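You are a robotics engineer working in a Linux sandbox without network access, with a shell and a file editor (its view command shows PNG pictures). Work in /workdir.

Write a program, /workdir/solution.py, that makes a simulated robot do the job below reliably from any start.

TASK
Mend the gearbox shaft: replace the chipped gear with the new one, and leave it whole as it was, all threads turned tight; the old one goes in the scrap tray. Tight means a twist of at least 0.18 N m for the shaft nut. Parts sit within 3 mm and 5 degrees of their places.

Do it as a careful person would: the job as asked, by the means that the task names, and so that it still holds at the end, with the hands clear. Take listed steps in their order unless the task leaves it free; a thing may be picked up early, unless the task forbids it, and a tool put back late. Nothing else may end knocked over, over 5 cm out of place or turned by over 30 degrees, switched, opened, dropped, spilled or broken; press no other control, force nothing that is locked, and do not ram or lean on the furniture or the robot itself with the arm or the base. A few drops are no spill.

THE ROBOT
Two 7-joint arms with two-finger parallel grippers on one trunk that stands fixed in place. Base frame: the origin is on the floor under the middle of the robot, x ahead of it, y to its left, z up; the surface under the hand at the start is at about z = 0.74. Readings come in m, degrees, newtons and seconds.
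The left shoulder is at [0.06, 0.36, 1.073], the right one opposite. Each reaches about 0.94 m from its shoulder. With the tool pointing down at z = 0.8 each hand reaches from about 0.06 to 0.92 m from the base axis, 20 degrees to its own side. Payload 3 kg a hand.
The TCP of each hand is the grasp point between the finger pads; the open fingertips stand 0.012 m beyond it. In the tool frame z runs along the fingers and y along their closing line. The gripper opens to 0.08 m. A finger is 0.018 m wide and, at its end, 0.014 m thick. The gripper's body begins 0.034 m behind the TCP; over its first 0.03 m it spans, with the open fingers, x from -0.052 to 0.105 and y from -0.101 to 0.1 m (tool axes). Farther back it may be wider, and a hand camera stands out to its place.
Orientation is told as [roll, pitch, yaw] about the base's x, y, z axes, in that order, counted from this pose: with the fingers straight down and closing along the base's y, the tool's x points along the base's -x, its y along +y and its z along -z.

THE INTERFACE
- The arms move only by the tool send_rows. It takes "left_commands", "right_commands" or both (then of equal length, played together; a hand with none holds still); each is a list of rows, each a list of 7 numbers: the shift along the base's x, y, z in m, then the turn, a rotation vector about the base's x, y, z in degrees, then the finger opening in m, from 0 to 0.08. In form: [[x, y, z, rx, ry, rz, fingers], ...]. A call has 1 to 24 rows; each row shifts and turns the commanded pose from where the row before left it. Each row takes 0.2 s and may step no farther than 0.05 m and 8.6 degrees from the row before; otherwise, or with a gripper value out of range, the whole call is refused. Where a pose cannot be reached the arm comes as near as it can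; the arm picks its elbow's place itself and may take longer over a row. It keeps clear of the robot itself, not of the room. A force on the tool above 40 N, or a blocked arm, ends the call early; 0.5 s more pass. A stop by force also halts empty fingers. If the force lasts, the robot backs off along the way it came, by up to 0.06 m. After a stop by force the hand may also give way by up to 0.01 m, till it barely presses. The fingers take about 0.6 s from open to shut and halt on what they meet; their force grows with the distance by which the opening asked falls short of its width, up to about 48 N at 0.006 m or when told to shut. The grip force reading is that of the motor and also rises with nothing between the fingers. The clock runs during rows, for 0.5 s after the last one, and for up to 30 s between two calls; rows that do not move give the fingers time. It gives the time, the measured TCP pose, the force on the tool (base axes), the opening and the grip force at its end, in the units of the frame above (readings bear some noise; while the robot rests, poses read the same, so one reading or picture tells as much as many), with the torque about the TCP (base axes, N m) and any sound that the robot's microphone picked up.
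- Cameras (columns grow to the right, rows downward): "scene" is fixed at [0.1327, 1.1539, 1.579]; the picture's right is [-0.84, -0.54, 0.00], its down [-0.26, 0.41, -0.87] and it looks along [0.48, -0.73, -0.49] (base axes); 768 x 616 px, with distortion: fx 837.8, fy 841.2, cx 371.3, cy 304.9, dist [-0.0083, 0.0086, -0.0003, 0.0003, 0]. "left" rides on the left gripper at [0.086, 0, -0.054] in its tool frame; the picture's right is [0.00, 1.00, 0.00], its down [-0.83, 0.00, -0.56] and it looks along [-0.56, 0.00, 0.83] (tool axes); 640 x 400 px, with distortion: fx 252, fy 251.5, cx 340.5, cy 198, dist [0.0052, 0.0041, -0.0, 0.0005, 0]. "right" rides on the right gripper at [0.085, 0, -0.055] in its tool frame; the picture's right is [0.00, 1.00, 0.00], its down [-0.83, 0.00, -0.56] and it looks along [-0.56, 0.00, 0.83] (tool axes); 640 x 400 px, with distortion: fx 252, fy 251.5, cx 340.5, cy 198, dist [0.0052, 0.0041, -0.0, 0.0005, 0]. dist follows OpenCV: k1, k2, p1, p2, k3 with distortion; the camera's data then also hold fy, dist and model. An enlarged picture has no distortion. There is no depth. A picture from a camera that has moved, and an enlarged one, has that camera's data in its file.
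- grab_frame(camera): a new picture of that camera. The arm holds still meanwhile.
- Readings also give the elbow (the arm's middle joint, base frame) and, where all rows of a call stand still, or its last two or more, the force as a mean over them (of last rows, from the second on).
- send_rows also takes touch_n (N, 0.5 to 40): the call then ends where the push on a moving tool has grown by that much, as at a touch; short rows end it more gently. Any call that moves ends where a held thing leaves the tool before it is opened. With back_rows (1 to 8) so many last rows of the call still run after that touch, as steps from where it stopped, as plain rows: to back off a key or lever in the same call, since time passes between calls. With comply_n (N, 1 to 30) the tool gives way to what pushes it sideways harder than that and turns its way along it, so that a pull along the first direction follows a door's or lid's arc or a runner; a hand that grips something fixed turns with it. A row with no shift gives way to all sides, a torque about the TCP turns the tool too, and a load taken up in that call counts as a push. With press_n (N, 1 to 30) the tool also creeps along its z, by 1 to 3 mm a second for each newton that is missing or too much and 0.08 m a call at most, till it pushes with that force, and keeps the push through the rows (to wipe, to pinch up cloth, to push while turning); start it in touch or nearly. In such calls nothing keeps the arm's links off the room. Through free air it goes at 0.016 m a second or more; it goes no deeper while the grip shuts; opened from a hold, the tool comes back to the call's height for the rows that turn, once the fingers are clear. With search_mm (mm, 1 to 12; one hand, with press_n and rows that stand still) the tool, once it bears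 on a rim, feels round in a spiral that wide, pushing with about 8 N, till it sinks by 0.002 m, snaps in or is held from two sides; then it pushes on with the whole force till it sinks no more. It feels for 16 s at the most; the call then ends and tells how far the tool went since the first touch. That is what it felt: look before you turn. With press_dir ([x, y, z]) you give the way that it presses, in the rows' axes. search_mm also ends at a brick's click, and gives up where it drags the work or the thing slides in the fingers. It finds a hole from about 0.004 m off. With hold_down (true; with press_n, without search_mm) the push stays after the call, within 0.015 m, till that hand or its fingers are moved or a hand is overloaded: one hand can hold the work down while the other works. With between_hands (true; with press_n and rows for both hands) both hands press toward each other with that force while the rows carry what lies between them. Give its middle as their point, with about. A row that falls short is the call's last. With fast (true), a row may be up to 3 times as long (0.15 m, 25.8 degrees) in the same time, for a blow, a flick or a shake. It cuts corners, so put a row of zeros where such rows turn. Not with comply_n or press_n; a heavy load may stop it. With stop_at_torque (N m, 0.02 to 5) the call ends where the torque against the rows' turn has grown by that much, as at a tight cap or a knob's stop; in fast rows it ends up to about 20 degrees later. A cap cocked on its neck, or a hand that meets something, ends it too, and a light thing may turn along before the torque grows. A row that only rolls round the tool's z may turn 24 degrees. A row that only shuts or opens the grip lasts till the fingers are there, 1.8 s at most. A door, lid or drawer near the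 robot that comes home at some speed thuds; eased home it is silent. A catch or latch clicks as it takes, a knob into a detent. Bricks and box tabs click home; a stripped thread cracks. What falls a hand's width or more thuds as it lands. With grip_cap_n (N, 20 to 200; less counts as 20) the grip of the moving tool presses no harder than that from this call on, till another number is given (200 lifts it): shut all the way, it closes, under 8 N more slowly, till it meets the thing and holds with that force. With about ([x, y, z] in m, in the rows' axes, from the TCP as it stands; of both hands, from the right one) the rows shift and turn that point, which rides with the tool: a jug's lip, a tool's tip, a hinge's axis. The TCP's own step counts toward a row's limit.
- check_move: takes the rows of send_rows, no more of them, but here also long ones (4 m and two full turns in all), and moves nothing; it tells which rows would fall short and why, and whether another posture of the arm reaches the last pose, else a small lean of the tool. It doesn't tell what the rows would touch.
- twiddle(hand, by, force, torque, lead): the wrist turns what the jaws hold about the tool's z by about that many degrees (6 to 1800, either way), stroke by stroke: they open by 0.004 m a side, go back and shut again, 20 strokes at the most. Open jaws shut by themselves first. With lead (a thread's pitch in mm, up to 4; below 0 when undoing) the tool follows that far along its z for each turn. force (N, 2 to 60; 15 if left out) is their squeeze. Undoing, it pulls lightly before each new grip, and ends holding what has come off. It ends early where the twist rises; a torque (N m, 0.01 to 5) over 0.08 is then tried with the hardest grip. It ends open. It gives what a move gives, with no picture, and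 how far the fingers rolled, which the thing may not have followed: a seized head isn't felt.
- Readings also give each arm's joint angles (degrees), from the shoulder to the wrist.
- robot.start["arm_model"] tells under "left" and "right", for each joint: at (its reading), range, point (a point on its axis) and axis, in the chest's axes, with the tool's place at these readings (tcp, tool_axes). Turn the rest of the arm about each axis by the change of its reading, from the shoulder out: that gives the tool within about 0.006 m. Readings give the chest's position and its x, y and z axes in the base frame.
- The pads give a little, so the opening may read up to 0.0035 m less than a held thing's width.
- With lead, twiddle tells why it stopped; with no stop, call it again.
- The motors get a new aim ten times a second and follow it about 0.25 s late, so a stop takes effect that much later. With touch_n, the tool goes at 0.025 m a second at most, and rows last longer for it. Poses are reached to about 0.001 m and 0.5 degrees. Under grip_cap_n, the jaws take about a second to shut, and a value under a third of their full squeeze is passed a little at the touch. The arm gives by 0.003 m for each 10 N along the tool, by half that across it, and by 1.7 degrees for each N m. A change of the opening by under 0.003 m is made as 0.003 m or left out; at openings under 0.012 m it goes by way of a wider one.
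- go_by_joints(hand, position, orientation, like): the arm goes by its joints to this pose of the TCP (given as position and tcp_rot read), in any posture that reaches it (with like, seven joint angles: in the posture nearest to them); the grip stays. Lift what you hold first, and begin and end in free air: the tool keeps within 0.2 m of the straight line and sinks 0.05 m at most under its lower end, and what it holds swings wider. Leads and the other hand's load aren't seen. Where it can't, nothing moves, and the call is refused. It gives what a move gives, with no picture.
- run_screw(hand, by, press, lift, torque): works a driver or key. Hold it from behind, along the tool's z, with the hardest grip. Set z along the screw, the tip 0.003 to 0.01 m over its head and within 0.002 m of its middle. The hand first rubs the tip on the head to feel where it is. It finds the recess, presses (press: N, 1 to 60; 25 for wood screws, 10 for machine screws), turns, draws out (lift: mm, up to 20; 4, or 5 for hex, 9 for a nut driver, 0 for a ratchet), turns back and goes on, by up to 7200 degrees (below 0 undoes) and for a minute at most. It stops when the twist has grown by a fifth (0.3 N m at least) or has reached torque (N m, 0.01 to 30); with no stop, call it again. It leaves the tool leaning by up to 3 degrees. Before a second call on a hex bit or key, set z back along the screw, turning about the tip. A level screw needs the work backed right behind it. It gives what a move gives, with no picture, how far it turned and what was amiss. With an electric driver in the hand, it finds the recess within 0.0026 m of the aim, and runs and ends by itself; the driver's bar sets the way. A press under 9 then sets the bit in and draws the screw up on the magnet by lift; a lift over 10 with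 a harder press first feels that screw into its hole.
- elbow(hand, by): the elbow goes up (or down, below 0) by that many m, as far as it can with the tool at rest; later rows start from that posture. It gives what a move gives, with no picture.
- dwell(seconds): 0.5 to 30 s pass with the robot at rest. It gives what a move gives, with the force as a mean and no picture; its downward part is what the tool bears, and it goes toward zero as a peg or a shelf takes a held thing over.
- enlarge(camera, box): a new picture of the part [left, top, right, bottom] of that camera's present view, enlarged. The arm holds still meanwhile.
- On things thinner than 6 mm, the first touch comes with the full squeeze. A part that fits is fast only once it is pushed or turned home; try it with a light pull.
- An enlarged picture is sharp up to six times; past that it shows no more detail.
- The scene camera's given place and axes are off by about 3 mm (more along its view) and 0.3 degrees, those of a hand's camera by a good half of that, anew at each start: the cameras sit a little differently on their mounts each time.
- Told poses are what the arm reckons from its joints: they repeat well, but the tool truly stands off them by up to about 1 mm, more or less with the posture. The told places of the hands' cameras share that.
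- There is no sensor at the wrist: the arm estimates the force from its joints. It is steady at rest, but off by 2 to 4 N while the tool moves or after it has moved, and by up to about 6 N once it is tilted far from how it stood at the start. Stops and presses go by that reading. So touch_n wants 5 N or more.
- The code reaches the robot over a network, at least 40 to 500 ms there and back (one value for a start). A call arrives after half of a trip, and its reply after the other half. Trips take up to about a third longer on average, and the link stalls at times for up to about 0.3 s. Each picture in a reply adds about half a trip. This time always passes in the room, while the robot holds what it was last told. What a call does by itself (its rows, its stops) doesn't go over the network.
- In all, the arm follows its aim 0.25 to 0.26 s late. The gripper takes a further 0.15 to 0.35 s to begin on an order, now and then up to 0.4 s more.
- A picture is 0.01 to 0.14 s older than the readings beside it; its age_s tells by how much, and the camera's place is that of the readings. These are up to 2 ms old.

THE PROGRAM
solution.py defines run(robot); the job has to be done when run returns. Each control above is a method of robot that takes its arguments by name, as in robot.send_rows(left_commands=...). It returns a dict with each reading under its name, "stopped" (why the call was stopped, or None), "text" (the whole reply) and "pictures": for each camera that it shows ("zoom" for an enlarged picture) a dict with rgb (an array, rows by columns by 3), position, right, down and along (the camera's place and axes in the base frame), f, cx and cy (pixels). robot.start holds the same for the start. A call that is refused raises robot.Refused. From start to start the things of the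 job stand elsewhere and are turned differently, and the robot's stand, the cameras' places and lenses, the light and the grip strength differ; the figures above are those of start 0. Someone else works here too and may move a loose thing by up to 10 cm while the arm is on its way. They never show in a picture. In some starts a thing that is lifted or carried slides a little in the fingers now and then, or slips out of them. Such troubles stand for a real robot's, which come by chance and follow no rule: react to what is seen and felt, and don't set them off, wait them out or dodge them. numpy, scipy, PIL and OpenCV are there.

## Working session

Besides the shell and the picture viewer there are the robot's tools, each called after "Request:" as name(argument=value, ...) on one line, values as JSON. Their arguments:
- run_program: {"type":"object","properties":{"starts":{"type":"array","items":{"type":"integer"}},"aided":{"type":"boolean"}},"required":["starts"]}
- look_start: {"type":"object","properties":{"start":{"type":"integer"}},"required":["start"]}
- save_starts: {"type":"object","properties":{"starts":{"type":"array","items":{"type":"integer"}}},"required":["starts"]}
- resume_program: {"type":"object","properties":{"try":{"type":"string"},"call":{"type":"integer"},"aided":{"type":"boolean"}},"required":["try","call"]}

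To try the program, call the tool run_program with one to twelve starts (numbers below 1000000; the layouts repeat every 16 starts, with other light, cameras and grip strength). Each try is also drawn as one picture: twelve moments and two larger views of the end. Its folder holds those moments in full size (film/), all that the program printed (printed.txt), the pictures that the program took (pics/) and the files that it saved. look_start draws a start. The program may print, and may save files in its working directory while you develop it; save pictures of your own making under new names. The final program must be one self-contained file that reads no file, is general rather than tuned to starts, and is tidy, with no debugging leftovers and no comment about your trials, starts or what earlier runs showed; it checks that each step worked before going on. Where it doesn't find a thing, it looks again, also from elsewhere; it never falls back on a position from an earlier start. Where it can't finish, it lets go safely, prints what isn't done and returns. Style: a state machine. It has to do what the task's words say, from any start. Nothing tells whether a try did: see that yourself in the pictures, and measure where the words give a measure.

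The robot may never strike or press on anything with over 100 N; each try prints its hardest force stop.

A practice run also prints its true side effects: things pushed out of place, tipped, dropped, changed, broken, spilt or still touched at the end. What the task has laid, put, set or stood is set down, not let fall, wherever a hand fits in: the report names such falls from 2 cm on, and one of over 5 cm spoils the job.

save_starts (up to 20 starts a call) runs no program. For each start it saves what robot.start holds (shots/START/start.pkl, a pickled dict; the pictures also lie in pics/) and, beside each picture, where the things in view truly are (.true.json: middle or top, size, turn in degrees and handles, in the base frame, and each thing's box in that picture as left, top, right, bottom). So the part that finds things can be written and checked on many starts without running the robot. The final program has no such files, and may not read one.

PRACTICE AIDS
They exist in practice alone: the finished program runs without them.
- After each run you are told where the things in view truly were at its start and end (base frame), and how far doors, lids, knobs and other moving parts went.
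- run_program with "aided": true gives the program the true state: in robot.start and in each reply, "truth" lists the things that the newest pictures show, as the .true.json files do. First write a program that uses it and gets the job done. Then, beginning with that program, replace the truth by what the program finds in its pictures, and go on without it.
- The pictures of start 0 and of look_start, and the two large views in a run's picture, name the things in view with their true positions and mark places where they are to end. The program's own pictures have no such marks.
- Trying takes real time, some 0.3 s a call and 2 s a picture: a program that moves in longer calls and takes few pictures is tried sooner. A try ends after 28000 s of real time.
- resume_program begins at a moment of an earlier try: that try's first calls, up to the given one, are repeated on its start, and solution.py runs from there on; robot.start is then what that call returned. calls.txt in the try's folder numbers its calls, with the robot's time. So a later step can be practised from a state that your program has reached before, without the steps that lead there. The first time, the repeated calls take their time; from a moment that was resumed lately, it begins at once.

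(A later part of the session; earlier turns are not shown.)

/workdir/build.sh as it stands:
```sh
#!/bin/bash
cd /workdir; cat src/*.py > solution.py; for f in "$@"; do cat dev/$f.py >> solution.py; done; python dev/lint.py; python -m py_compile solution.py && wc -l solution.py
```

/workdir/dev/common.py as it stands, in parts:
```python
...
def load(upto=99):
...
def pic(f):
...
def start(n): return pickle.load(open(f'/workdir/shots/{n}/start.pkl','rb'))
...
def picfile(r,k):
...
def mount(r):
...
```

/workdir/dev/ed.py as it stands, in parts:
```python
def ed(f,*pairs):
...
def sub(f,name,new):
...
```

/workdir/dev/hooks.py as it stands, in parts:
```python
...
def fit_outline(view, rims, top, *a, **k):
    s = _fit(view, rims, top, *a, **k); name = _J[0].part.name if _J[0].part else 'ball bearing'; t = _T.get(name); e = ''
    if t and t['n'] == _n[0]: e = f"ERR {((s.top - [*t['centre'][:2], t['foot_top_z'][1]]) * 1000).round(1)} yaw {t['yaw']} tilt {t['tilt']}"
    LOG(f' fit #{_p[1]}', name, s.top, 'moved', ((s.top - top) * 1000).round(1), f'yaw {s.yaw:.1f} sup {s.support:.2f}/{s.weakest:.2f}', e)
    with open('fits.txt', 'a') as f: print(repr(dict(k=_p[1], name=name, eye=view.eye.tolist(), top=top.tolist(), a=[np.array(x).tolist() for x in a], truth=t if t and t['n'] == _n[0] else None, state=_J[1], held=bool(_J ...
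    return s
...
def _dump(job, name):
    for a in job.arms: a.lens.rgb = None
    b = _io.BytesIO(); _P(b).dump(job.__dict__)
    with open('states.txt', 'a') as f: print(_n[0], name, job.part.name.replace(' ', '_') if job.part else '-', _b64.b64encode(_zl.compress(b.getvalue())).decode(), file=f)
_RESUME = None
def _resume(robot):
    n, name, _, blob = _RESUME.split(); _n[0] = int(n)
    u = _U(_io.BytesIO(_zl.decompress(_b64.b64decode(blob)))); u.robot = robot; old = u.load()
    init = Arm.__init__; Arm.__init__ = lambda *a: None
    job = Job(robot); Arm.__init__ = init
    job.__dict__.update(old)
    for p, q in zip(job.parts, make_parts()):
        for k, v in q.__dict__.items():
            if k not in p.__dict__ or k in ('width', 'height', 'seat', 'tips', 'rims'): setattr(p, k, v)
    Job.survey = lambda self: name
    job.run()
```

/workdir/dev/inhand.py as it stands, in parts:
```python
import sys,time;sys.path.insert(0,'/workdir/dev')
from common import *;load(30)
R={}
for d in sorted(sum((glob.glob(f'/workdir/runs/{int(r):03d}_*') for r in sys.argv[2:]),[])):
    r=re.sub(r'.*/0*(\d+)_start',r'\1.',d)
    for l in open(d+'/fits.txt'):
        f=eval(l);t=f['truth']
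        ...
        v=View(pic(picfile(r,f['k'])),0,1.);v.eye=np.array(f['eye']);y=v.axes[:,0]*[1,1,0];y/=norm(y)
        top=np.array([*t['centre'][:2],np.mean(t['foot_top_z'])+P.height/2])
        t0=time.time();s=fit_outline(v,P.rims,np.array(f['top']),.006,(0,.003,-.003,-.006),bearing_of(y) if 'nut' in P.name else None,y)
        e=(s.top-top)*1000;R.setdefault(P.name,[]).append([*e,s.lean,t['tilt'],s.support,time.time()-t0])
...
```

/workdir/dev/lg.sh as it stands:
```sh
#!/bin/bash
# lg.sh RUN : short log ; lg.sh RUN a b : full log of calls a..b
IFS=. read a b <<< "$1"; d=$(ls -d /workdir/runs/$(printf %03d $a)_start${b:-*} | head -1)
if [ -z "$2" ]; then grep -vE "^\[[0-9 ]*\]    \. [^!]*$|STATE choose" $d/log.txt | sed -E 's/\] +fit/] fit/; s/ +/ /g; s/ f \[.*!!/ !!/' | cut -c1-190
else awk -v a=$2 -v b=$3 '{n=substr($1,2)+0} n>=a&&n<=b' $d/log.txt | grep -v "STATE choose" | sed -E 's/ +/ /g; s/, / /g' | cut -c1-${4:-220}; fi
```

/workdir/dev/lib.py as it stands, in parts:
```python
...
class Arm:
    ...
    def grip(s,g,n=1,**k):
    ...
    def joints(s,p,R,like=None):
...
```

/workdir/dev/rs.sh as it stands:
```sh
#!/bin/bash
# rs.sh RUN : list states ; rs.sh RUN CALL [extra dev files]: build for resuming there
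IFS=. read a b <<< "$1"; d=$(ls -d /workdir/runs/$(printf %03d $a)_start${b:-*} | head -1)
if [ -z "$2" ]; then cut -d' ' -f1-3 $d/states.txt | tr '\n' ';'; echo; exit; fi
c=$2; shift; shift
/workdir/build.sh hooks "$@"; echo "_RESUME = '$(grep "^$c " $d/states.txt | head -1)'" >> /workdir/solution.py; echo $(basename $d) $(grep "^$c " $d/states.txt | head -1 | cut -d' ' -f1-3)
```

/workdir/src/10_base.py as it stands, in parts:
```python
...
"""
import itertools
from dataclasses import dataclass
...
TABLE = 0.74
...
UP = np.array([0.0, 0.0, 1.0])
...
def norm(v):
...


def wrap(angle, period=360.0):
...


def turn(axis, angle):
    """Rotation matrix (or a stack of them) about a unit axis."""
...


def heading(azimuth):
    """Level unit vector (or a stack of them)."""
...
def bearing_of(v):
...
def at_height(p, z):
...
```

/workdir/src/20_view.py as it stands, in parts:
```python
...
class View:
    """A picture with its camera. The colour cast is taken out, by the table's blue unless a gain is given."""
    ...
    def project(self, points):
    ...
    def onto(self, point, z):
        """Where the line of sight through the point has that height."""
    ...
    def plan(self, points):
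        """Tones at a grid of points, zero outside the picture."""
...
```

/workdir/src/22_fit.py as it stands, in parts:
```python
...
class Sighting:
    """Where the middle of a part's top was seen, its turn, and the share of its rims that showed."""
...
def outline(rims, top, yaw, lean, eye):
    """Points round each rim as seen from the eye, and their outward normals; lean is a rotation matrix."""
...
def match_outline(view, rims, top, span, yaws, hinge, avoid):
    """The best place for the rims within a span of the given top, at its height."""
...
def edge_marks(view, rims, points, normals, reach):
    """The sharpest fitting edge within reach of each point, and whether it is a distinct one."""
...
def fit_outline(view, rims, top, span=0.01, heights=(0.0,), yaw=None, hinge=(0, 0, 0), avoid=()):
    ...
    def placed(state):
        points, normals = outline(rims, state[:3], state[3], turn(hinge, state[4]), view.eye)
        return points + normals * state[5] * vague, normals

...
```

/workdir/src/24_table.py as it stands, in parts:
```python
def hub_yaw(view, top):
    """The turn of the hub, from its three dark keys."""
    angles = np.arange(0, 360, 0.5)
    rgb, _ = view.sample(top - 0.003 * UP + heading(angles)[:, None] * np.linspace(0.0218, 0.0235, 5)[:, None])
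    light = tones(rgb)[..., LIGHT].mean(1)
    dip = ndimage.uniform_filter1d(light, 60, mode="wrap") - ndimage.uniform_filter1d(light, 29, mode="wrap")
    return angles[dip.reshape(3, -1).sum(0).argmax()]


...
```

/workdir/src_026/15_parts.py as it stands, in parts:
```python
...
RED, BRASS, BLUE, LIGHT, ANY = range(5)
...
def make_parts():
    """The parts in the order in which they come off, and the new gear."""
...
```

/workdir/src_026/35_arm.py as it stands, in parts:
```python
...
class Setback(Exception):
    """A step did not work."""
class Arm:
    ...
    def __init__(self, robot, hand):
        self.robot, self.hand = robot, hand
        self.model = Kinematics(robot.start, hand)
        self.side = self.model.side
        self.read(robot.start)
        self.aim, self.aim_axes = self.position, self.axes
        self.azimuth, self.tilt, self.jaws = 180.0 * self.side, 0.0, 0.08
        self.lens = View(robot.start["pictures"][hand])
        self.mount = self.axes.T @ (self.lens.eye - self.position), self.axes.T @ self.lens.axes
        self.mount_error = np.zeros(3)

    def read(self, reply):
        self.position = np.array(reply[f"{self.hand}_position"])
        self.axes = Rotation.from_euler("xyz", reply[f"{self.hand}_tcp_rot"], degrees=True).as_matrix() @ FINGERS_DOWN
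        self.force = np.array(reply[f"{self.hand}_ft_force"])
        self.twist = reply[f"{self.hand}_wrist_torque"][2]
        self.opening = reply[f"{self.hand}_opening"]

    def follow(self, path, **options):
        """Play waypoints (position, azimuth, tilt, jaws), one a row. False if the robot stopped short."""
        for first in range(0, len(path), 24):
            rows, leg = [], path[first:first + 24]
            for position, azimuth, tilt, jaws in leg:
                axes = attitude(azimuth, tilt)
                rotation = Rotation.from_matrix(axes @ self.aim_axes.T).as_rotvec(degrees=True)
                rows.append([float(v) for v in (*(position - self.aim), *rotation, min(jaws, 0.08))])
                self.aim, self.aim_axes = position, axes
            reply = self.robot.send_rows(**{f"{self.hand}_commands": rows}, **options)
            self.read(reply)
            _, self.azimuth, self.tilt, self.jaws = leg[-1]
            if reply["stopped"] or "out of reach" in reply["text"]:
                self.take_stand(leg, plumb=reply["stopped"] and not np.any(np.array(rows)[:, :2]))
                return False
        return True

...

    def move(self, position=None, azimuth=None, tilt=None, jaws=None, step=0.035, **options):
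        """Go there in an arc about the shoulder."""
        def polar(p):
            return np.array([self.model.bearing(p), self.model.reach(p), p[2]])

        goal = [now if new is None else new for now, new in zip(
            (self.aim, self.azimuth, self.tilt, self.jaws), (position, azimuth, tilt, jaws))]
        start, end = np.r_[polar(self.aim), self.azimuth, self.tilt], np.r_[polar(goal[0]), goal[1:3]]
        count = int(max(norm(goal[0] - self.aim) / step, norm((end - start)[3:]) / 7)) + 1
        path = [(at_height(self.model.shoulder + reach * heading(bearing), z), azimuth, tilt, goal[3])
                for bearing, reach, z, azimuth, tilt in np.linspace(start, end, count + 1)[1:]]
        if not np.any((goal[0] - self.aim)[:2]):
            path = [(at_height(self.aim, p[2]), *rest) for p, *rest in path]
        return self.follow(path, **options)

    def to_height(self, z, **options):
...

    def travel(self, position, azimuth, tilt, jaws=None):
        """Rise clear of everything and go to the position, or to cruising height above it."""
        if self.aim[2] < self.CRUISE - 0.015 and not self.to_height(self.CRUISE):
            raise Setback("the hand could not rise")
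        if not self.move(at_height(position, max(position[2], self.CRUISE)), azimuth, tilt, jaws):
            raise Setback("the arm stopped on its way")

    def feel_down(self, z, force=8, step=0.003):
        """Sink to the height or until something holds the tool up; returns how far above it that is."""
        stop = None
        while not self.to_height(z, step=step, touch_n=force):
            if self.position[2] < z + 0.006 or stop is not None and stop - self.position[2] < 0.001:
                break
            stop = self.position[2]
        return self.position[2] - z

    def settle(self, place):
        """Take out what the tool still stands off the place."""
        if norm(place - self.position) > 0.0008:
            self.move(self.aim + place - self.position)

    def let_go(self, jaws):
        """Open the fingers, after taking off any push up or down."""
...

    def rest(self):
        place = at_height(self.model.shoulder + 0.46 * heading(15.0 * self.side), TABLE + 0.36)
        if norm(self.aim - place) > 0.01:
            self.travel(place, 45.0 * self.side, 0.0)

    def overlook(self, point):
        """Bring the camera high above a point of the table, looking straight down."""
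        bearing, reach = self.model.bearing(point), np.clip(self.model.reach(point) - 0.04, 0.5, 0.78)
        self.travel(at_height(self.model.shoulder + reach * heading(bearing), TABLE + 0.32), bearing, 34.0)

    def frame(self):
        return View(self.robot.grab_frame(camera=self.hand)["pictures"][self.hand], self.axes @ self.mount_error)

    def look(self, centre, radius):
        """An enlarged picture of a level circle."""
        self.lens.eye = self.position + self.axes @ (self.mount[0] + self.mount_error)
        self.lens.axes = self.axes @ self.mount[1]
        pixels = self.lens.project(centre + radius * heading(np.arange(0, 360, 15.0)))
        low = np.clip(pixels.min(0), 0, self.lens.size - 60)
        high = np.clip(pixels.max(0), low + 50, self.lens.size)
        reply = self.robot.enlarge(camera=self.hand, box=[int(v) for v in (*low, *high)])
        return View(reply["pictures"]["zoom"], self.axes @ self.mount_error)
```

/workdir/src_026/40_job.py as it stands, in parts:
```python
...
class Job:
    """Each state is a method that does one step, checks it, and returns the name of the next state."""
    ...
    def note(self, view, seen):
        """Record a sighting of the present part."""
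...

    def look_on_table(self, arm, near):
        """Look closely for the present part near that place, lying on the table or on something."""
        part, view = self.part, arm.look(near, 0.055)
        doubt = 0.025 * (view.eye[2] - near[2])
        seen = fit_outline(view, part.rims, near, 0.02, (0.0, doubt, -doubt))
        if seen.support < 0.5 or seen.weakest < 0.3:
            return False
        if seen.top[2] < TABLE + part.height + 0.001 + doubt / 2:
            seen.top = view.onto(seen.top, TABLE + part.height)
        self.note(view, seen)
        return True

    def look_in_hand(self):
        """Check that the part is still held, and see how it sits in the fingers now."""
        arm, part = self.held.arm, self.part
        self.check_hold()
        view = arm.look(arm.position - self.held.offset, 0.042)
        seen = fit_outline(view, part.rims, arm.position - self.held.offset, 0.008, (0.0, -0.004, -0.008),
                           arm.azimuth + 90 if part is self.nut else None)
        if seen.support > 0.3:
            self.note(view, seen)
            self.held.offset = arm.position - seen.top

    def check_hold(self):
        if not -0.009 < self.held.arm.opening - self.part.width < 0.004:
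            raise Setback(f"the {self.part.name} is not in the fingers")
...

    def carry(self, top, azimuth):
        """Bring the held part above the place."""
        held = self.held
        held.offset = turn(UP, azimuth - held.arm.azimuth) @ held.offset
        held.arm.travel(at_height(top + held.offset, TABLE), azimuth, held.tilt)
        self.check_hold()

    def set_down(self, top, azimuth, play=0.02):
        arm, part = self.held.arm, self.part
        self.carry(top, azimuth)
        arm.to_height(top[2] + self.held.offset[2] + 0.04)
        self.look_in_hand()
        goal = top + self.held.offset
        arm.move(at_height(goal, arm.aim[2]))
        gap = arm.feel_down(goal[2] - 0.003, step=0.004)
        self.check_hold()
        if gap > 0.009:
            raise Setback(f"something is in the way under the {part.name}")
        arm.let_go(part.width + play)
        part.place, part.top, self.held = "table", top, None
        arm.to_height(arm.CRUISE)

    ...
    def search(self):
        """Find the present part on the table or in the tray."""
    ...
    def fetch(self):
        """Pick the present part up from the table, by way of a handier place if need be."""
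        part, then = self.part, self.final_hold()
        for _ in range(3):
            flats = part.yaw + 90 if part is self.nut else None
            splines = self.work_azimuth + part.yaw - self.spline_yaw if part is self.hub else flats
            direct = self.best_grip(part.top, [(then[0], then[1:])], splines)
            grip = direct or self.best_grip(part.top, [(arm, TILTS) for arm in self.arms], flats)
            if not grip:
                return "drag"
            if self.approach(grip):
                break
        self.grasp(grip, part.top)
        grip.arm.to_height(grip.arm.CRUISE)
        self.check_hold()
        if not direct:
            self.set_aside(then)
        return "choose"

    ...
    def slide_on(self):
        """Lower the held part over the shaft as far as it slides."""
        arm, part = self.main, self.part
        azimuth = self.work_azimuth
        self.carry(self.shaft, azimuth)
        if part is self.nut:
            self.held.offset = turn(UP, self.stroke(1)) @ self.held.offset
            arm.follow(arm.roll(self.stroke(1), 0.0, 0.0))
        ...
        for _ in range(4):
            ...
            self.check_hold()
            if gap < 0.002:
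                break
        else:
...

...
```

View /workdir/v/a.png

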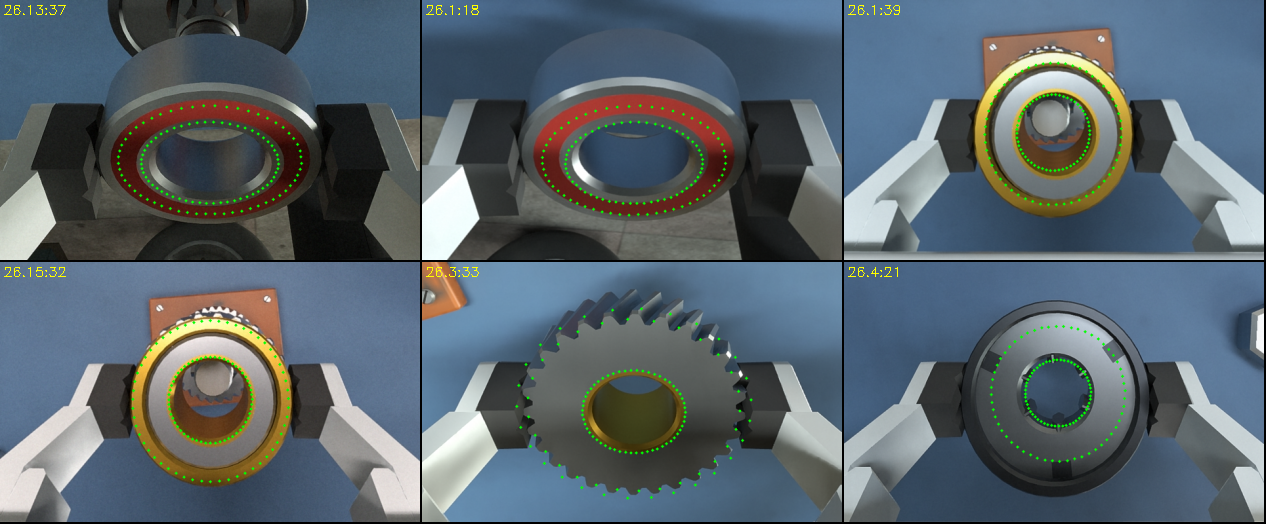

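```bash
cd /workdir && python - <<'E'
import sys;sys.path.insert(0,'dev')
from ed import *
ed(22,'''        points, normals = outline(rims, state[:3], state[3], turn(hinge, state[4]), view.eye)
''','''        turned = state[3] if rims[-1].hexagon else found.yaw
        points, normals = outline(rims, state[:3], turned, turn(hinge, state[4]), view.eye)
''')
E
python dev/inhand.py . 20 22 26
```

```text
20.2 18 shaft nut [2.  2.3 1.1] lean 1.3 0 0.75/0.68
20.9 18 small gear [-0.3  0.9  0.3] lean 2.6 0 0.92/0.84
26.1 21 small gear [ 0.6 -0.9  0.6] lean 2.0 0 0.93/0.86
26.1 22 spacer [ 0.8 -1.4  0.1] lean 1.1 0 0.83/0.70
26.1 32 spacer [ 0.4 -1.3  0.7] lean 1.4 0 0.96/0.95
26.1 39 small gear [ 1.  -0.8  2.6] lean 5.2 0 0.66/0.55
26.11 20 synchro hub [-0.1  0.4 -0.2] lean -1.2 2 0.88/0.86
26.14 42 shaft nut [-0.3 -0.7 -0.5] lean 3.5 4 0.72/0.64
26.15 17 synchro hub [-0.2 -0.9 -4.1] lean 0.4 0 0.38/0.38
26.2 18 shaft nut [1.4 1.8 0.6] lean -0.5 2 0.87/0.84
26.2 39 small gear [-0.4  1.   1.3] lean 5.5 0 0.76/0.70
26.3 16 ball bearing [-0.6  0.5  0.6] lean 2.3 2 1.00/1.00
26.3 19 small gear [-0.5  0.3  0.2] lean 2.1 0 0.91/0.82
26.3 35 new gear [-0.6  0.1  1.3] lean 4.0 0 0.79/0.79
26.4 18 shaft nut [ 1.7 -0.2  0.1] lean -3.8 4 0.75/0.34
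26.4 22 small gear [1.  0.1 1.2] lean 2.9 0 0.98/0.96
26.5 14 shaft nut [1.8 1.  1.3] lean 1.3 0 0.68/0.62
26.5 20 synchro hub [-0.1 -0.  -2.7] lean 8.6 0 0.31/0.27
26.5 21 small gear [0.3 0.2 1.2] lean 2.2 0 0.90/0.80
26.6 18 shaft nut [2.7 0.6 1.4] lean -0.8 2 0.65/0.57
26.6 22 small gear [ 0.4 -1.1  0.6] lean 2.3 0 0.93/0.86
26.7 18 shaft nut [1.2 0.8 1. ] lean 0.7 0 0.82/0.79
shaft nut 20 [0.76 0.33 0.44 0.23 0.6  0.75 0.13] [0.86 0.77 0.49 1.27 1.28 0.08 0.01]
ball bearing 18 [0.26 0.15 0.16 0.12 0.28 1.   0.11] [0.34 0.62 0.35 0.65 0.56 0.01 0.01]
synchro hub 21 [ 0.06  0.08 -0.3   0.59  0.19  0.84  0.12] [0.43 0.67 1.04 1.87 0.5  0.18 0.01]
small gear 23 [0.1  0.04 0.51 1.92 0.   0.91 0.12] [0.52 0.55 0.6  1.19 0.   0.07 0.01]
spacer 24 [0.14 0.11 0.24 1.05 0.12 0.88 0.12] [0.44 0.66 0.28 0.26 0.33 0.06 0.01]
chipped gear 24 [-0.45 -0.18  1.42  2.82  0.04  0.7   0.19] [0.92 1.38 1.34 3.08 0.2  0.14 0.02]
new gear 11 [-0.16  0.13  0.26  0.41  0.09  0.95  0.18] [0.4  0.34 0.44 1.14 0.29 0.05 0.01]
```

```bash
cd /workdir && python - <<'E'
import sys;sys.path.insert(0,'dev')
from ed import *
sub(22,'fit_outline','''
def refine_outline(view, rims, found, hinge):
    """Fit the rims closely to the edges in the picture."""
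    def placed(state):
        yaw = state[3] if rims[-1].hexagon else found.yaw
        points, normals = outline(rims, state[:3], yaw, turn(hinge, state[4]), view.eye)
        return points + normals * state[5] * vague, normals

    def misses(state, marks, distinct, before):
        points, normals = placed(state)
        gaps = ((view.onto(marks, points[..., 2:]) - points) * normals).sum(-1)
        return np.r_[1000 * (gaps * distinct).ravel(), 0.03 * (state - before) / scales]

    vague, scales = np.array([[[rim.vague]] for rim in rims]), np.array([0.001, 0.001, 0.001, 1, 1, 0.0002])
    state = np.r_[found.top, found.yaw, found.lean, 0.0]
    for reach in (0.0012, 0.0008, 0.0006):
        marks, distinct = edge_marks(view, rims, *placed(state), reach)
        result = optimize.least_squares(misses, state, args=(marks, distinct, state), loss="cauchy",
                                        f_scale=250 * reach, x_scale=scales, max_nfev=30)
        state = result.x
    shown = (distinct & (abs(result.fun[:distinct.size]).reshape(distinct.shape) < 0.3)).mean(1)
    return Sighting(state[:3], state[3], state[4], shown.mean(), shown.min())


def fit_outline(view, rims, top, span=0.01, heights=(0.0,), yaw=None, hinge=(0, 0, 0), avoid=()):
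    """Find a part near the given top, at about one of the heights from it. It is level, or leans about the hinge."""
    yaws = np.arange(0, 60, 7.5) if rims[-1].hexagon else np.arange(0, 12, 1.6) if rims[-1].teeth else [0.0]
    matches = [match_outline(view, rims, top + height * UP, span, yaws if yaw is None else [yaw], hinge, avoid)
               for height in heights]
    return max((refine_outline(view, rims, found, hinge) for found in matches), key=lambda seen: seen.support)
''')
ed('dev/inhand.py',"else None,y)","else None,y*(P.width in(.03,.047)))")
E
python dev/inhand.py . 20 22 26
cat > dev/ontable.py <<'E'
import sys,time;sys.path.insert(0,'/workdir/dev')
from common import *;load(30)
R={}
for d in sorted(sum((glob.glob(f'/workdir/runs/{int(r):03d}_*') for r in sys.argv[2:]),[])):
    r=re.sub(r'.*/0*(\d+)_start',r'\1.',d);cnt={}
    for l in open(d+'/fits.txt'):
        f=eval(l);t=f['truth']
        if f['held'] or not t or not re.search(sys.argv[1],f['name']) or f['state'] in('survey','sight') or f['a'][0]>.05:continue
        P=[p for p in make_parts() if p.name==f['name']][0];key=(P.name,f['state']);cnt[key]=cnt.get(key,0)+1
        top=np.array([*t['centre'][:2],np.mean(t['foot_top_z'])+P.height/2])
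        if norm((top-f['top'])[:2])>.015 or cnt[key]>2:continue
        v=View(pic(picfile(r,f['k'])),0,1.);v.eye=np.array(f['eye'])
        t0=time.time();s=fit_outline(v,P.rims,np.array(f['top']),*f['a'][:2])
        e=(s.top-top)*1000;R.setdefault(key,[]).append([*e,s.support,s.weakest,time.time()-t0])
for n,a in sorted(R.items()):a=np.array(a);print(*n,len(a),'mean',a.mean(0).round(2),'min',a.min(0)[:5].round(2),'max',a.max(0)[:3].round(1))
E
python dev/ontable.py . 20 26 | sed -E 's/ +/ /g'
```

```text
20.2 18 shaft nut [1.9 2.3 1.1] lean 1.2 0 0.77/0.73
26.1 22 spacer [ 0.8 -1.4 -0.2] lean 0.0 0 0.86/0.77
26.1 32 spacer [ 0.5 -1.3  0.5] lean 0.0 0 0.95/0.95
26.11 20 synchro hub [-0.2  0.4  0. ] lean 0.0 2 0.89/0.88
26.14 42 shaft nut [-0.4 -0.8 -0.3] lean 3.6 4 0.73/0.64
26.2 18 shaft nut [1.4 1.7 0.6] lean -0.5 2 0.89/0.86
26.3 16 ball bearing [-0.6  0.5  0.6] lean 2.3 2 1.00/1.00
26.4 18 shaft nut [ 1.7 -0.2  0.1] lean -3.8 4 0.75/0.34
26.5 14 shaft nut [1.8 1.  1.4] lean 1.3 0 0.70/0.66
26.6 18 shaft nut [2.7 0.6 1.4] lean -0.8 2 0.68/0.59
26.7 18 shaft nut [1.1 0.8 0.9] lean 0.6 0 0.83/0.80
shaft nut 20 [0.75 0.32 0.44 0.23 0.6  0.76 0.25] [0.86 0.77 0.47 1.28 1.28 0.08 0.03]
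ball bearing 18 [0.26 0.15 0.16 0.12 0.28 1.   0.18] [0.34 0.62 0.34 0.65 0.56 0.   0.01]
synchro hub 21 [ 0.08  0.16 -0.01  0.    0.19  0.88  0.18] [0.42 0.65 0.17 0.   0.5  0.08 0.02]
small gear 23 [0.11 0.04 0.09 0.   0.   0.88 0.21] [0.48 0.56 0.37 0.   0.   0.06 0.02]
spacer 24 [ 0.17  0.1  -0.04  0.    0.12  0.88  0.17] [0.45 0.66 0.35 0.   0.33 0.05 0.01]
chipped gear 24 [-0.49 -0.39  0.4   0.    0.04  0.8   0.23] [1.94 1.9  1.56 0.   0.2  0.11 0.02]
new gear 11 [-0.12  0.13  0.16  0.    0.09  0.97  0.19] [0.38 0.34 0.3  0.   0.29 0.02 0.02]
ball bearing fetch 5 mean [ 0.17 -0.19 -0.28 1. 1. 0.15] min [-0.24 -0.6 -0.72 1. 1. ] max [1.1 0.1 0. ]
ball bearing press 5 mean [ 0.65 -0.24 -0.55 1. 1. 0.11] min [-0.13 -0.87 -1.43 1. 1. ] max [1.1 0.5 0.1]
ball bearing search 4 mean [ 1.01 0.2 -4.38 0.88 0.75 0.17] min [-0.02 -0.12 -5.22 0.69 0.38] max [ 1.6 0.7 -3.4]
chipped gear fetch 14 mean [-1.8 -1.22 0.96 0.8 0.72 0.2 ] min [-3.11 -2.8 -0.95 0.72 0.59] max [-0.2 1.2 3.7]
chipped gear search 13 mean [-1.04 -0.75 -2.83 0.72 0.53 0.22] min [-2.6 -3.74 -7.17 0.44 0.34] max [1.3 0.8 1.2]
new gear drag 3 mean [ 0.01 0.89 -0.06 0.89 0.79 0.18] min [-0.34 0.54 -0.12 0.86 0.71] max [0.4 1.2 0.1]
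new gear fetch 10 mean [-0.02 -0.11 0.03 0.94 0.89 0.17] min [-0.76 -0.86 -0.52 0.88 0.79] max [0.9 0.6 0.4]
new gear search 18 mean [ 0.62 -0.35 -1.82 0.95 0.91 0.18] min [-2.32 -1.44 -3.31 0.9 0.88] max [ 2.2 0.9 -0.2]
shaft nut fetch 7 mean [ 0.35 -0.27 -0.19 0.61 0.39 0.22] min [ 0.1 -0.76 -0.62 0.5 0.21] max [0.7 1.3 0.3]
shaft nut screw 4 mean [ 0.57 -0.29 0.66 0.8 0.56 0.15] min [ 0.31 -0.87 0.26 0.73 0.34] max [0.8 0.3 0.9]
shaft nut search 3 mean [ 1.3 0.04 -2.27 0.81 0.55 0.19] min [ 1.12 -0.68 -2.43 0.78 0.52] max [ 1.5 1.4 -2.1]
shaft nut unscrew 16 mean [ 0.25 -0.04 0.29 0.83 0.61 0.15] min [-0.63 -0.82 -0.42 0.72 0.34] max [0.9 1. 1. ]
small gear fetch 10 mean [-0.11 -0.09 -0.2 0.94 0.89 0.17] min [-1.22 -0.63 -0.74 0.8 0.62] max [0.9 1. 0.3]
small gear search 4 mean [ 0.63 -0.12 1.91 0.82 0.69 0.19] min [ 0.34 -0.89 -4.54 0.73 0.46] max [ 0.9 0.7 13.4]
spacer fetch 8 mean [ 0.09 0.14 -1.01 0.86 0.78 0.16] min [-0.45 -0.87 -1.59 0.81 0.66] max [ 0.8 1. -0.7]
synchro hub fetch 9 mean [ 0.32 0.14 -0.39 0.83 0.75 0.16] min [-0.32 -0.84 -0.66 0.79 0.68] max [1.2 1.3 0. ]
synchro hub pull_off 15 mean [ 0.26 -0.08 0.26 0.91 0.82 0.12] min [-0.4 -1.27 -0.22 0.62 0.25] max [0.9 1.3 1.1]
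synchro hub search 6 mean [ 0.39 0.28 -1.85 0.89 0.8 0.19] min [-0.54 -0.54 -2.26 0.81 0.62] max [ 1.1 1.7 -1.4]
```

```bash
cd /workdir && python - <<'E'
import sys;sys.path.insert(0,'dev')
from ed import *
ed(35,'''        self.opening = reply[f"{self.hand}_opening"]
''','''        self.opening = reply[f"{self.hand}_opening"]
        self.joints = reply[f"{self.hand}_joint angles"]
''',
'''                self.take_stand(leg, plumb=reply["stopped"] and not np.any(np.array(rows)[:, :2]))
''','''                self.take_stand(leg[len(leg) // 2][1])
''',
'''        self.mount_error = np.zeros(3)
''','''        self.mount_error = np.zeros(3)
        self.home = at_height(self.model.shoulder + 0.58 * heading(18.0 * self.side), TABLE + 0.36)
''')
sub(35,'take_stand','''
    def take_stand(self, rough_azimuth):
        """Count the next row from where the tool has really got to."""
        self.aim = self.position
        if self.askew():
            self.azimuth = rough_azimuth + wrap(bearing_of(self.axes[:, 0]) - rough_azimuth)
            self.tilt, self.aim_axes = np.degrees(np.arcsin(self.axes[2, 0])), self.axes

    def askew(self):
        return np.abs(self.axes - self.aim_axes).max() > 0.017

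    def arc(self, start, end, step=0.035):
        """The waypoints from one to another, on an arc about the shoulder."""
        first, last = (np.r_[self.model.bearing(p), self.model.reach(p), p[2], a, t] for p, a, t, _ in (start, end))
        count = int(max(norm(end[0] - start[0]) / step, norm((last - first)[3:]) / 7)) + 1
        return [(at_height(self.model.shoulder + reach * heading(bearing), z), azimuth, tilt, end[3])
                for bearing, reach, z, azimuth, tilt in np.linspace(first, last, count + 1)[1:]]

    @property
    def waypoint(self):
        return self.aim, self.azimuth, self.tilt, self.jaws
''')
sub(35,'move','''
    def move(self, position=None, azimuth=None, tilt=None, jaws=None, step=0.035, **options):
        goal = [now if new is None else new for now, new in zip(self.waypoint, (position, azimuth, tilt, jaws))]
        return self.follow(self.arc(self.waypoint, goal, step), **options)
''')
sub(35,'travel','''
    def travel(self, position, azimuth, tilt, jaws=None):
        """Rise clear of everything and go to the position, or to cruising height above it."""
        goal = at_height(position, max(position[2], self.CRUISE))
        if self.aim[2] < self.CRUISE - 0.015 and not self.to_height(self.CRUISE):
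            raise Setback("the hand could not rise")
        for _ in range(2):
            if tilt > self.tilt + 5 and abs(azimuth - self.azimuth) > 100:     # it would lean backward on the way
                self.move(azimuth=azimuth + 60 * np.sign(self.azimuth - azimuth))
            if self.move(goal, azimuth, tilt, jaws) and abs(self.joints[2]) < 100:
                return self.settle(goal, 0.0025)
            self.unwind()
        raise Setback("the arm stopped on its way")

    def unwind(self):
        """Go home by the joints, into the plain posture."""
        self.to_height(self.home[2])
        like = [-18.0 * self.side, 10.0, 0.0, 105.0, 0.0, 65.0, -135.0]
        self.read(self.robot.go_by_joints(hand=self.hand, position=self.home.tolist(), like=like,
                                          orientation=[0.0, 0.0, -117.0 * self.side]))
        self.take_stand(63.0 * self.side)
''')
sub(35,'settle','''
    def settle(self, place, tolerance=0.0008):
        """In free air, take out what the tool still stands off the place."""
        azimuth, tilt = self.azimuth, self.tilt
        if norm(place - self.position) > tolerance or self.askew():
            self.take_stand(azimuth)
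            self.move(place, azimuth, tilt)

    def is_held_back(self, shift):
        """Try a small shift, there and back, to feel whether what the hand holds is caught."""
        before = self.position
        self.move(self.aim + shift)
        went = (self.position - before) @ shift / (shift @ shift)
        self.move(self.aim - shift)
        return went < 0.7
''')
sub(35,'rest','''
    def rest(self):
        if norm(self.aim - self.home) > 0.01:
            self.travel(self.home, 63.0 * self.side, 0.0)
''')
sub(35,'overlook','''
    def overlook(self, point):
        """Bring the camera high above a point of the table; it looks straight down at all but the nearest."""
        bearing, distance = self.model.bearing(point), self.model.reach(point)
        reach = np.interp(distance, (0.55, 0.72, 0.82), (0.63, 0.68, 0.78))
        tilt = np.interp(distance, (0.4, 0.72), (0.0, 34.0))
        place = at_height(self.model.shoulder + reach * heading(bearing), TABLE + 0.32)
        self.travel(place, bearing + 10 * self.side, tilt, 0.08)
''')
sub(35,'frame','''
    def frame(self):
        self.lens = View(self.robot.grab_frame(camera=self.hand)["pictures"][self.hand], self.axes @ self.mount_error)
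        return self.lens
''')
sub(35,'look','''
    def look(self, centre, radius):
        """An enlarged picture of a level circle."""
        lens = copy.copy(self.lens)
        lens.eye, lens.axes = self.position + self.axes @ (self.mount[0] + self.mount_error), self.axes @ self.mount[1]
        pixels = lens.project(centre + radius * heading(np.arange(0, 360, 15.0)))
        low = np.clip(pixels.min(0), 0, lens.size - 60)
        high = np.clip(pixels.max(0), low + 50, lens.size)
        reply = self.robot.enlarge(camera=self.hand, box=[int(v) for v in (*low, *high)])
        return View(reply["pictures"]["zoom"], self.axes @ self.mount_error, lens.gain)
''')
ed(10,'import itertools','import copy\nimport itertools')
sub(40,'look_on_table','''
    def look_on_table(self, arm, near):
        """Look closely for the present part near that place, lying on the table or on something."""
        part, view = self.part, arm.look(near, 0.055)
        doubt = 0.025 * (view.eye[2] - near[2])
        seen = fit_outline(view, part.rims, near, 0.02, (0.0, doubt, -doubt))
        raised = seen.top[2] - TABLE - part.height
        if seen.support < 0.4 or seen.weakest < 0.15 or not -0.003 - doubt < raised < 0.035:
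            return False
        if part in (self.old, self.new) and is_rusty(view, seen.top) != (part is self.old):
            return False
        if raised < 0.001 + doubt / 2:
            seen.top = view.onto(seen.top, TABLE + part.height)
        self.note(view, seen)
        return True
''')
sub(40,'look_in_hand','''
    def look_in_hand(self):
        """Check that the part is still held, and see how it sits in the fingers now."""
        arm, part = self.held.arm, self.part
        self.check_hold()
        view = arm.look(arm.position - self.held.offset, 0.042)
        seen = fit_outline(view, part.rims, arm.position - self.held.offset, 0.007, (0.0, 0.003, -0.003, -0.006),
                           yaw=arm.azimuth + 90 if part is self.nut else None,
                           hinge=arm.axes[:, 1] * (part in (self.nut, self.bearing)))
        if seen.support > 0.4 and abs((seen.top - arm.position) @ arm.axes[:, 1]) < 0.004:
            self.note(view, seen)
            self.held.offset = arm.position - seen.top
''')
sub(40,'carry','''
    def carry(self, top, azimuth):
        """Bring the held part's top to that place, keeping as low as the things on the way allow."""
        held, arm, posts = self.held, self.held.arm, self.posts()
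        held.offset = turn(UP, azimuth - arm.azimuth) @ held.offset
        goal = (top + held.offset, azimuth, held.tilt, 0.0)
        way = [arm.waypoint] + arm.arc(arm.waypoint, (at_height(goal[0], arm.aim[2]), *goal[1:]), 0.025)
        levels = np.linspace(arm.CRUISE, TABLE + 0.06, 8)
        places, azimuths, tilts = (np.array(column) for column in zip(
            *((at_height(place, z), a, t) for z in levels[1:] for place, a, t, _ in way)))
        room = np.minimum(arm.model.room(places, azimuths, tilts, self.part.width, posts),
                          arm.model.gap((places - held.offset)[:, None], self.part.width / 2, posts))
        heights = levels[(room > 0.02).reshape(-1, len(way)).cumprod(0).sum(0)]
        steps = np.arange(len(way))
        heights = (heights - 0.035 * abs(steps[:, None] - steps)).max(1)
        way = [(at_height(place, z), *rest) for (place, *rest), z in zip(way, heights)]
        arrived = arm.follow(arm.arc(arm.waypoint, way[0]) + way[1:] + arm.arc(way[-1], goal, 0.02))
        self.check_hold()
        if not arrived:
            raise Setback(f"the {self.part.name} has not got to its place")
''')
ed(40,'''        self.carry(top, azimuth)
        arm.to_height(top[2] + self.held.offset[2] + 0.04)
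        self.look_in_hand()
        goal = top + self.held.offset
        arm.move(at_height(goal, arm.aim[2]))
        gap = arm.feel_down(goal[2] - 0.003, step=0.004)
        self.check_hold()
        if gap > 0.009:''','''        self.carry(top + 0.035 * UP, azimuth)
        self.look_in_hand()
        goal = top + self.held.offset
        arm.settle(at_height(goal, arm.position[2]), 0.002)
        gap = arm.feel_down(goal[2] - 0.006, step=0.004) - 0.006
        self.check_hold()
        if gap > 0.006:''',
'''        grip.arm.to_height(grip.arm.CRUISE)
        self.check_hold()
        if not direct''','''        if not direct''',
'''        self.carry(self.shaft, azimuth)
''','''        self.carry(at_height(self.shaft, arm.CRUISE - self.held.offset[2]), azimuth)
''',
'''            if gap < 0.002:
                break''','''            if gap < 0.002 and (part is not self.nut or arm.is_held_back(0.004 * arm.axes[:, 1])):
                break''')
ed(22,'''def hub_yaw(''','''def is_rusty(view, top):
    """Whether a gear has the chipped gear's brown face."""
    ring = top + heading(np.arange(0, 360, 10.0))[:, None] * np.array([[0.0145], [0.0235]])
    return np.median(view.plan(ring)[..., RED]) > 0.035


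def hub_yaw(''')
ed('dev/hooks.py',"f'yaw {s.yaw:.1f} sup","f'yaw {s.yaw:.1f} lean {s.lean:.1f} sup",
"    for a in job.arms: a.lens.rgb = None\n","    for a in job.arms: a.lens = copy.copy(a.lens); a.lens.rgb = None\n",
"    Job.survey = lambda","""    for a in job.arms:
        if not hasattr(a, 'home'): a.home = at_height(a.model.shoulder + 0.58 * heading(18.0 * a.side), TABLE + 0.36); a.frame()
        a.read(robot.start)
    Job.survey = lambda""")
E
./build.sh hooks; ls dev; dev/rs.sh 26.5; dev/rs.sh 26.9;  dev/rs.sh 26.14 | tail -c 700
```

```text
undefined look_on_table is_rusty
unused ['STATES']
long 323 121
long 1074 125
1267 solution.py
common.py
e1.py
e2.py
e3.py
e4.py
e5.py
ed.py
face.py
fitstat.py
hooks.py
inhand.py
kin.py
lg.sh
lib.py
lint.py
model.py
mont.py
ontable.py
pv.py
rs.sh
sb.sh
sol_first_ok.py
t1.py
x1.py
15 sight -;24 search new_gear;27 unscrew shaft_nut;77 park shaft_nut;85 pull_off ball_bearing;93 park ball_bearing;95 recover ball_bearing;97 search ball_bearing;103 pull_off synchro_hub;111 park synchro_hub;118 pull_off small_gear;124 park small_gear;131 pull_off spacer;137 park spacer;144 pull_off chipped_gear;150 scrap chipped_gear;157 fetch chipped_gear;165 scrap chipped_gear;174 search chipped_gear;177 fetch new_gear;181 recover new_gear;183 search new_gear;186 fetch new_gear;186 drag new_gear;186 recover new_gear;186 search new_gear;189 fetch new_gear;189 drag new_gear;189 recover new_gear;189 search new_gear;192 fetch new_gear;192 drag new_gear;192 recover new_gear;192 search new_gear;195 fetch new_gear;195 drag new_gear;195 recover new_gear;195 search new_gear;198 fetch new_gear;198 drag new_gear;198 recover new_gear;198 search new_gear;201 fetch new_gear;201 drag new_gear;201 recover new_gear;201 search new_gear;204 fetch new_gear;204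 drag new_gear;204 recover new_gear;204 search new_gear;207 fetch new_gear;207 drag new_gear;207 recover new_gear;207 search new_gear;210 fetch new_gear;210 drag new_gear;210 recover new_gear;210 search new_gear;213 fetch new_gear;213 drag new_gear;213 recover new_gear;213 search new_gear;216 fetch new_gear;216 drag new_gear;216 recover new_gear;216 search new_gear;219 fetch new_gear;219 drag new_gear;219 recover new_gear;219 search new_gear;222 fetch new_gear;222 drag new_gear;222 give_up new_gear;222 finish new_gear;
15 sight -;24 search new_gear;27 unscrew shaft_nut;77 park shaft_nut;84 pull_off ball_bearing;92 park ball_bearing;99 pull_off synchro_hub;107 park synchro_hub;114 pull_off small_gear;120 park small_gear;127 pull_off spacer;132 park spacer;139 pull_off chipped_gear;144 scrap chipped_gear;151 fetch chipped_gear;159 scrap chipped_gear;168 search chipped_gear;171 fetch new_gear;171 drag new_gear;178 fetch new_gear;192 fetch new_gear;193 recover new_gear;195 search new_gear;198 fetch new_gear;199 recover new_gear;199 search new_gear;202 fetch new_gear;203 recover new_gear;203 search new_gear;206 fetch new_gear;207 recover new_gear;207 search new_gear;210 fetch new_gear;211 recover new_gear;211 search new_gear;214 fetch new_gear;215 recover new_gear;215 search new_gear;218 fetch new_gear;219 recover new_gear;219 search new_gear;222 fetch new_gear;223 recover new_gear;223 search new_gear;226 fetch new_gear;227 recover new_gear;227 search new_gear;230 fetch new_gear;231 recover new_gear;231 search new_gear;234 fetch new_gear;235 recover new_gear;235 search new_gear;238 fetch new_gear;239 recover new_gear;239 search new_gear;242 fetch new_gear;243 recover new_gear;243 search new_gear;246 fetch new_gear;247 give_up new_gear;247 finish new_gear;
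_off chipped_gear;155 scrap chipped_gear;165 search chipped_gear;171 fetch new_gear;179 slide_on new_gear;187 fetch spacer;195 slide_on spacer;203 fetch small_gear;211 slide_on small_gear;219 fetch synchro_hub;227 slide_on synchro_hub;234 fetch ball_bearing;242 slide_on ball_bearing;249 press ball_bearing;254 fetch shaft_nut;262 slide_on shaft_nut;268 screw shaft_nut;273 recover shaft_nut;276 recover shaft_nut;279 recover shaft_nut;282 recover shaft_nut;285 recover shaft_nut;288 recover shaft_nut;291 recover shaft_nut;294 recover shaft_nut;297 recover shaft_nut;300 recover shaft_nut;303 recover shaft_nut;306 recover shaft_nut;309 recover shaft_nut;311 give_up shaft_nut;311 finish shaft_nut;Traceback (most recent call last):
  File "<stdin>", line 183, in <module>
  File "/workdir/dev/ed.py", line 5, in ed
    assert s.count(a)>=1,('missing',a)
           ^^^^^^^^^^^^^
AssertionError: ('missing', 'def hub_yaw(')
```

```bash
cd /workdir && python - <<'E'
import sys;sys.path.insert(0,'dev')
from ed import *
ed(24,'''def hub_yaw(''','''def is_rusty(view, top):
    """Whether a gear has the chipped gear's brown face."""
    ring = top + heading(np.arange(0, 360, 10.0))[:, None] * np.array([[0.0145], [0.0235]])
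    return np.median(view.plan(ring)[..., RED]) > 0.035


def hub_yaw(''')
ed('dev/hooks.py',"f'yaw {s.yaw:.1f} sup","f'yaw {s.yaw:.1f} lean {s.lean:.1f} sup",
"    for a in job.arms: a.lens.rgb = None\n","    for a in job.arms: a.lens = copy.copy(a.lens); a.lens.rgb = None\n",
"    Job.survey = lambda","""    for a in job.arms:
        a.read(robot.start)
        if not hasattr(a, 'home'): a.home = at_height(a.model.shoulder + 0.58 * heading(18.0 * a.side), TABLE + 0.36); a.lens.gain = 1.0
    Job.survey = lambda""")
ed('dev/rs.sh',"| tr '\\n' ';';","| awk '!(s[$2 $3]++>2)' | tr '\\n' ';';")
E
./build.sh hooks; dev/rs.sh 26.14 262
```

```text
unused ['STATES']
long 329 121
long 1080 125
1276 solution.py
unused ['STATES']
long 329 121
long 1080 125
1276 solution.py
026_start14 262 slide_on shaft_nut
```

Request:
resume_program(try="026_start14", call=262, aided=true)

```text
start 14: the program ran to its end; ended at 624 s after 71 calls; force stops 0; side effects: none; picture: runs/027_start14/film.png
truly, at the start (base frame, m): large gear middle [0.82, 0.12, 0.778], turned -90.0 degrees; synchro hub middle [0.82, 0.12, 0.795], turned -90.0 degrees; brass synchro ring middle [0.82, 0.12, 0.805], turned -90.0 degrees; new gear middle [0.682, -0.118, 0.751], turned 41.0 degrees; black spacer middle [0.82, 0.12, 0.831], turned -90.0 degrees; small gear middle [0.82, 0.12, 0.849], turned -90.0 degrees; synchro hub middle [0.82, 0.12, 0.866], turned -90.0 degrees; ball bearing middle [0.82, 0.12, 0.88], turned -90.0 degrees; shaft nut middle [0.82, 0.12, 0.895], turned -90.0 degrees; chipped gear middle [0.82, 0.12, 0.813], turned -90.0 degrees; scrap tray top [0.825, -0.081, 0.744], turned -96.0 degrees
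truly, at the end (base frame, m): large gear middle [0.82, 0.12, 0.778], turned -90.0 degrees; synchro hub middle [0.82, 0.12, 0.795], turned -90.0 degrees; brass synchro ring middle [0.82, 0.12, 0.805], turned -90.0 degrees; new gear middle [0.82, 0.12, 0.813], turned 67.0 degrees; black spacer middle [0.82, 0.12, 0.831], turned -85.0 degrees; small gear middle [0.82, 0.12, 0.849], turned -90.0 degrees; synchro hub middle [0.82, 0.12, 0.866], turned -90.0 degrees; ball bearing middle [0.82, 0.12, 0.88], turned -52.0 degrees; shaft nut middle [0.82, 0.12, 0.895], turned 21.0 degrees; chipped gear middle [0.828, -0.08, 0.755], turned -92.0 degrees; scrap tray top [0.825, -0.081, 0.744], turned -96.0 degrees; top left locker door middle [0.854, -0.701, 1.357], turned to 0.0 degrees (shut 0.0, open 105.0)
truly, parts that move: top left locker door turns from 0 (shut) to 105 (open) degrees: 0 at the start, 0 to 0 on the way, 0 at the end
calls 333 sim 624 real 115
```

```bash
cd /workdir && dev/lg.sh 27.14 262 282 170; dev/rs.sh 26.9 192
```

```text
[262 0] STATE slide_on shaft nut
[263 496] . l 18 d [ 96.3 -295.9 0. ] -24.0 p [0.8198 0.1196 0.9436] f [-0.8 1.1 0.5] tz -0.21 o 0.0292 47.5 q [ 10 62 17 42 -16 78 -165]
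[264 499] . l 12 d [0. 0. 0.] 240.0 p [0.8201 0.1201 0.9434] f [-1.5 0.6 -1.0] tz -0.13 o 0.0292 47.3 q [ 22 61 -12 42 10 77 67]
[265 500] . l 4 d [ 0. -0. -16.3] 0.0 p [0.82 0.1202 0.927 ] f [-1.2 1.0 1.0] tz 0.15 o 0.0292 46.5 q [ 23 62 -12 44 10 75 67]
[266 500] fit #1 shaft nut [0.8208 0.1209 0.9225] moved [ 0.8 0.7 -2.8] yaw 322.4 lean 3.6 sup 0.69/0.61 ERR [-0.2 -0.1 -1.5] yaw -97.0 tilt 4
[267 502] . l 1 d [-1.2 -1.6 0. ] 0.0 p [0.8187 0.1185 0.9275] f [-0.1 1.2 0.3] tz 0.02 o 0.0292 47.0 q [ 23 61 -12 45 10 75 67]
[268 503] . l 4 d [ 0. -0. -11.7] 0.0 p [0.8195 0.1186 0.9158] f [-1.2 -0.6 1.1] tz 0.09 o 0.0292 47.0 q [ 23 62 -12 45 10 74 67]
[269 504] . l 1 d [-3.2 2.4 -0. ] 0.0 p [0.819 0.119 0.9163] f [10.6 -4.5 -0.9] tz -0.09 o 0.0292 47.8 q [ 23 60 -12 48 11 72 67]
[270 505] . l 1 d [ 3.2 -2.4 0. ] 0.0 p [0.8192 0.1189 0.9157] f [1.7 1.1 -0.1] tz 0.08 o 0.0292 47.3 q [ 23 61 -12 46 10 73 67]
[270 505] STATE screw shaft nut
[271 506] . l 1 d [0. 0. 2.2] 0.0 p [0.8191 0.1182 0.9177] f [0.3 0.3 -1.4] tz -0.07 o 0.0292 47.1 q [ 23 62 -12 45 10 74 67]
[272 508] . l 11 d [ 0. 0. -1.] -240.0 p [0.8197 0.1186 0.9167] f [0.8 2.6 -0.1] tz -0.11 o 0.0292 47.2 q [ 9 63 21 44 -19 75 -164]
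[273 510] . l 2 d [0. 0. 3.5] 0.0 p [0.8188 0.1181 0.92 ] f [0.0 1.3 -0.1] tz -0.16 o 0.0462 0.1 q [ 8 63 21 45 -19 75 -164]
[274 513] . l 12 d [ 1.2 1.6 -4.8] 240.0 p [0.82 0.1199 0.9158] f [-1.0 1.0 0.9] tz -0.12 o 0.0462 0.1 q [ 22 62 -10 44 9 74 68]
[275 514] . l 1 d [ 0. -0. 0.] 0.0 p [0.8201 0.12 0.9156] f [0.4 1.7 -0.3] tz -0.1 o 0.0289 46.7 q [ 22 62 -10 44 9 74 67]
[276 517] . l 11 d [ 0. 0. -1.] -240.0 p [0.8192 0.1194 0.9148] f [-4.6 0.8 0.3] tz -0.08 o 0.0289 46.3 q [ 10 63 18 44 -17 75 -165]
[277 519] . l 2 d [0. 0. 3.9] 0.0 p [0.8203 0.1197 0.9184] f [-0.3 0.4 -0.4] tz -0.04 o 0.0459 0.1 q [ 10 63 18 43 -17 76 -165]
[278 522] . l 12 d [ 0. 0. -3.9] 240.0 p [0.8202 0.1206 0.9143] f [-1.0 2.9 0.4] tz -0.19 o 0.0459 0.0 q [ 23 62 -12 44 11 74 67]
[279 524] . l 1 d [ 0. -0. 0.] 0.0 p [0.8203 0.1199 0.9139] f [-0.9 1.2 0.1] tz -0.07 o 0.0292 46.3 q [ 23 62 -12 44 11 74 67]
[280 526] . l 11 d [ 0. 0. -1.] -240.0 p [0.8192 0.1195 0.9128] f [-5.5 -0.4 0.9] tz -0.06 o 0.0292 46.4 q [ 9 63 20 44 -19 75 -165]
[281 528] . l 2 d [0. 0. 2.9] 0.0 p [0.8202 0.1199 0.916 ] f [-0.9 0.5 0.5] tz -0.22 o 0.0462 0.0 q [ 9 64 20 44 -19 75 -164]
[282 531] . l 12 d [ 0. 0. -2.9] 240.0 p [0.8199 0.1196 0.9125] f [-0.5 0.8 -0.5] tz -0.19 o 0.0462 0.0 q [ 22 62 -10 45 10 74 67]
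unused ['STATES']
long 329 121
long 1080 125
1276 solution.py
026_start9 192 fetch new_gear
```

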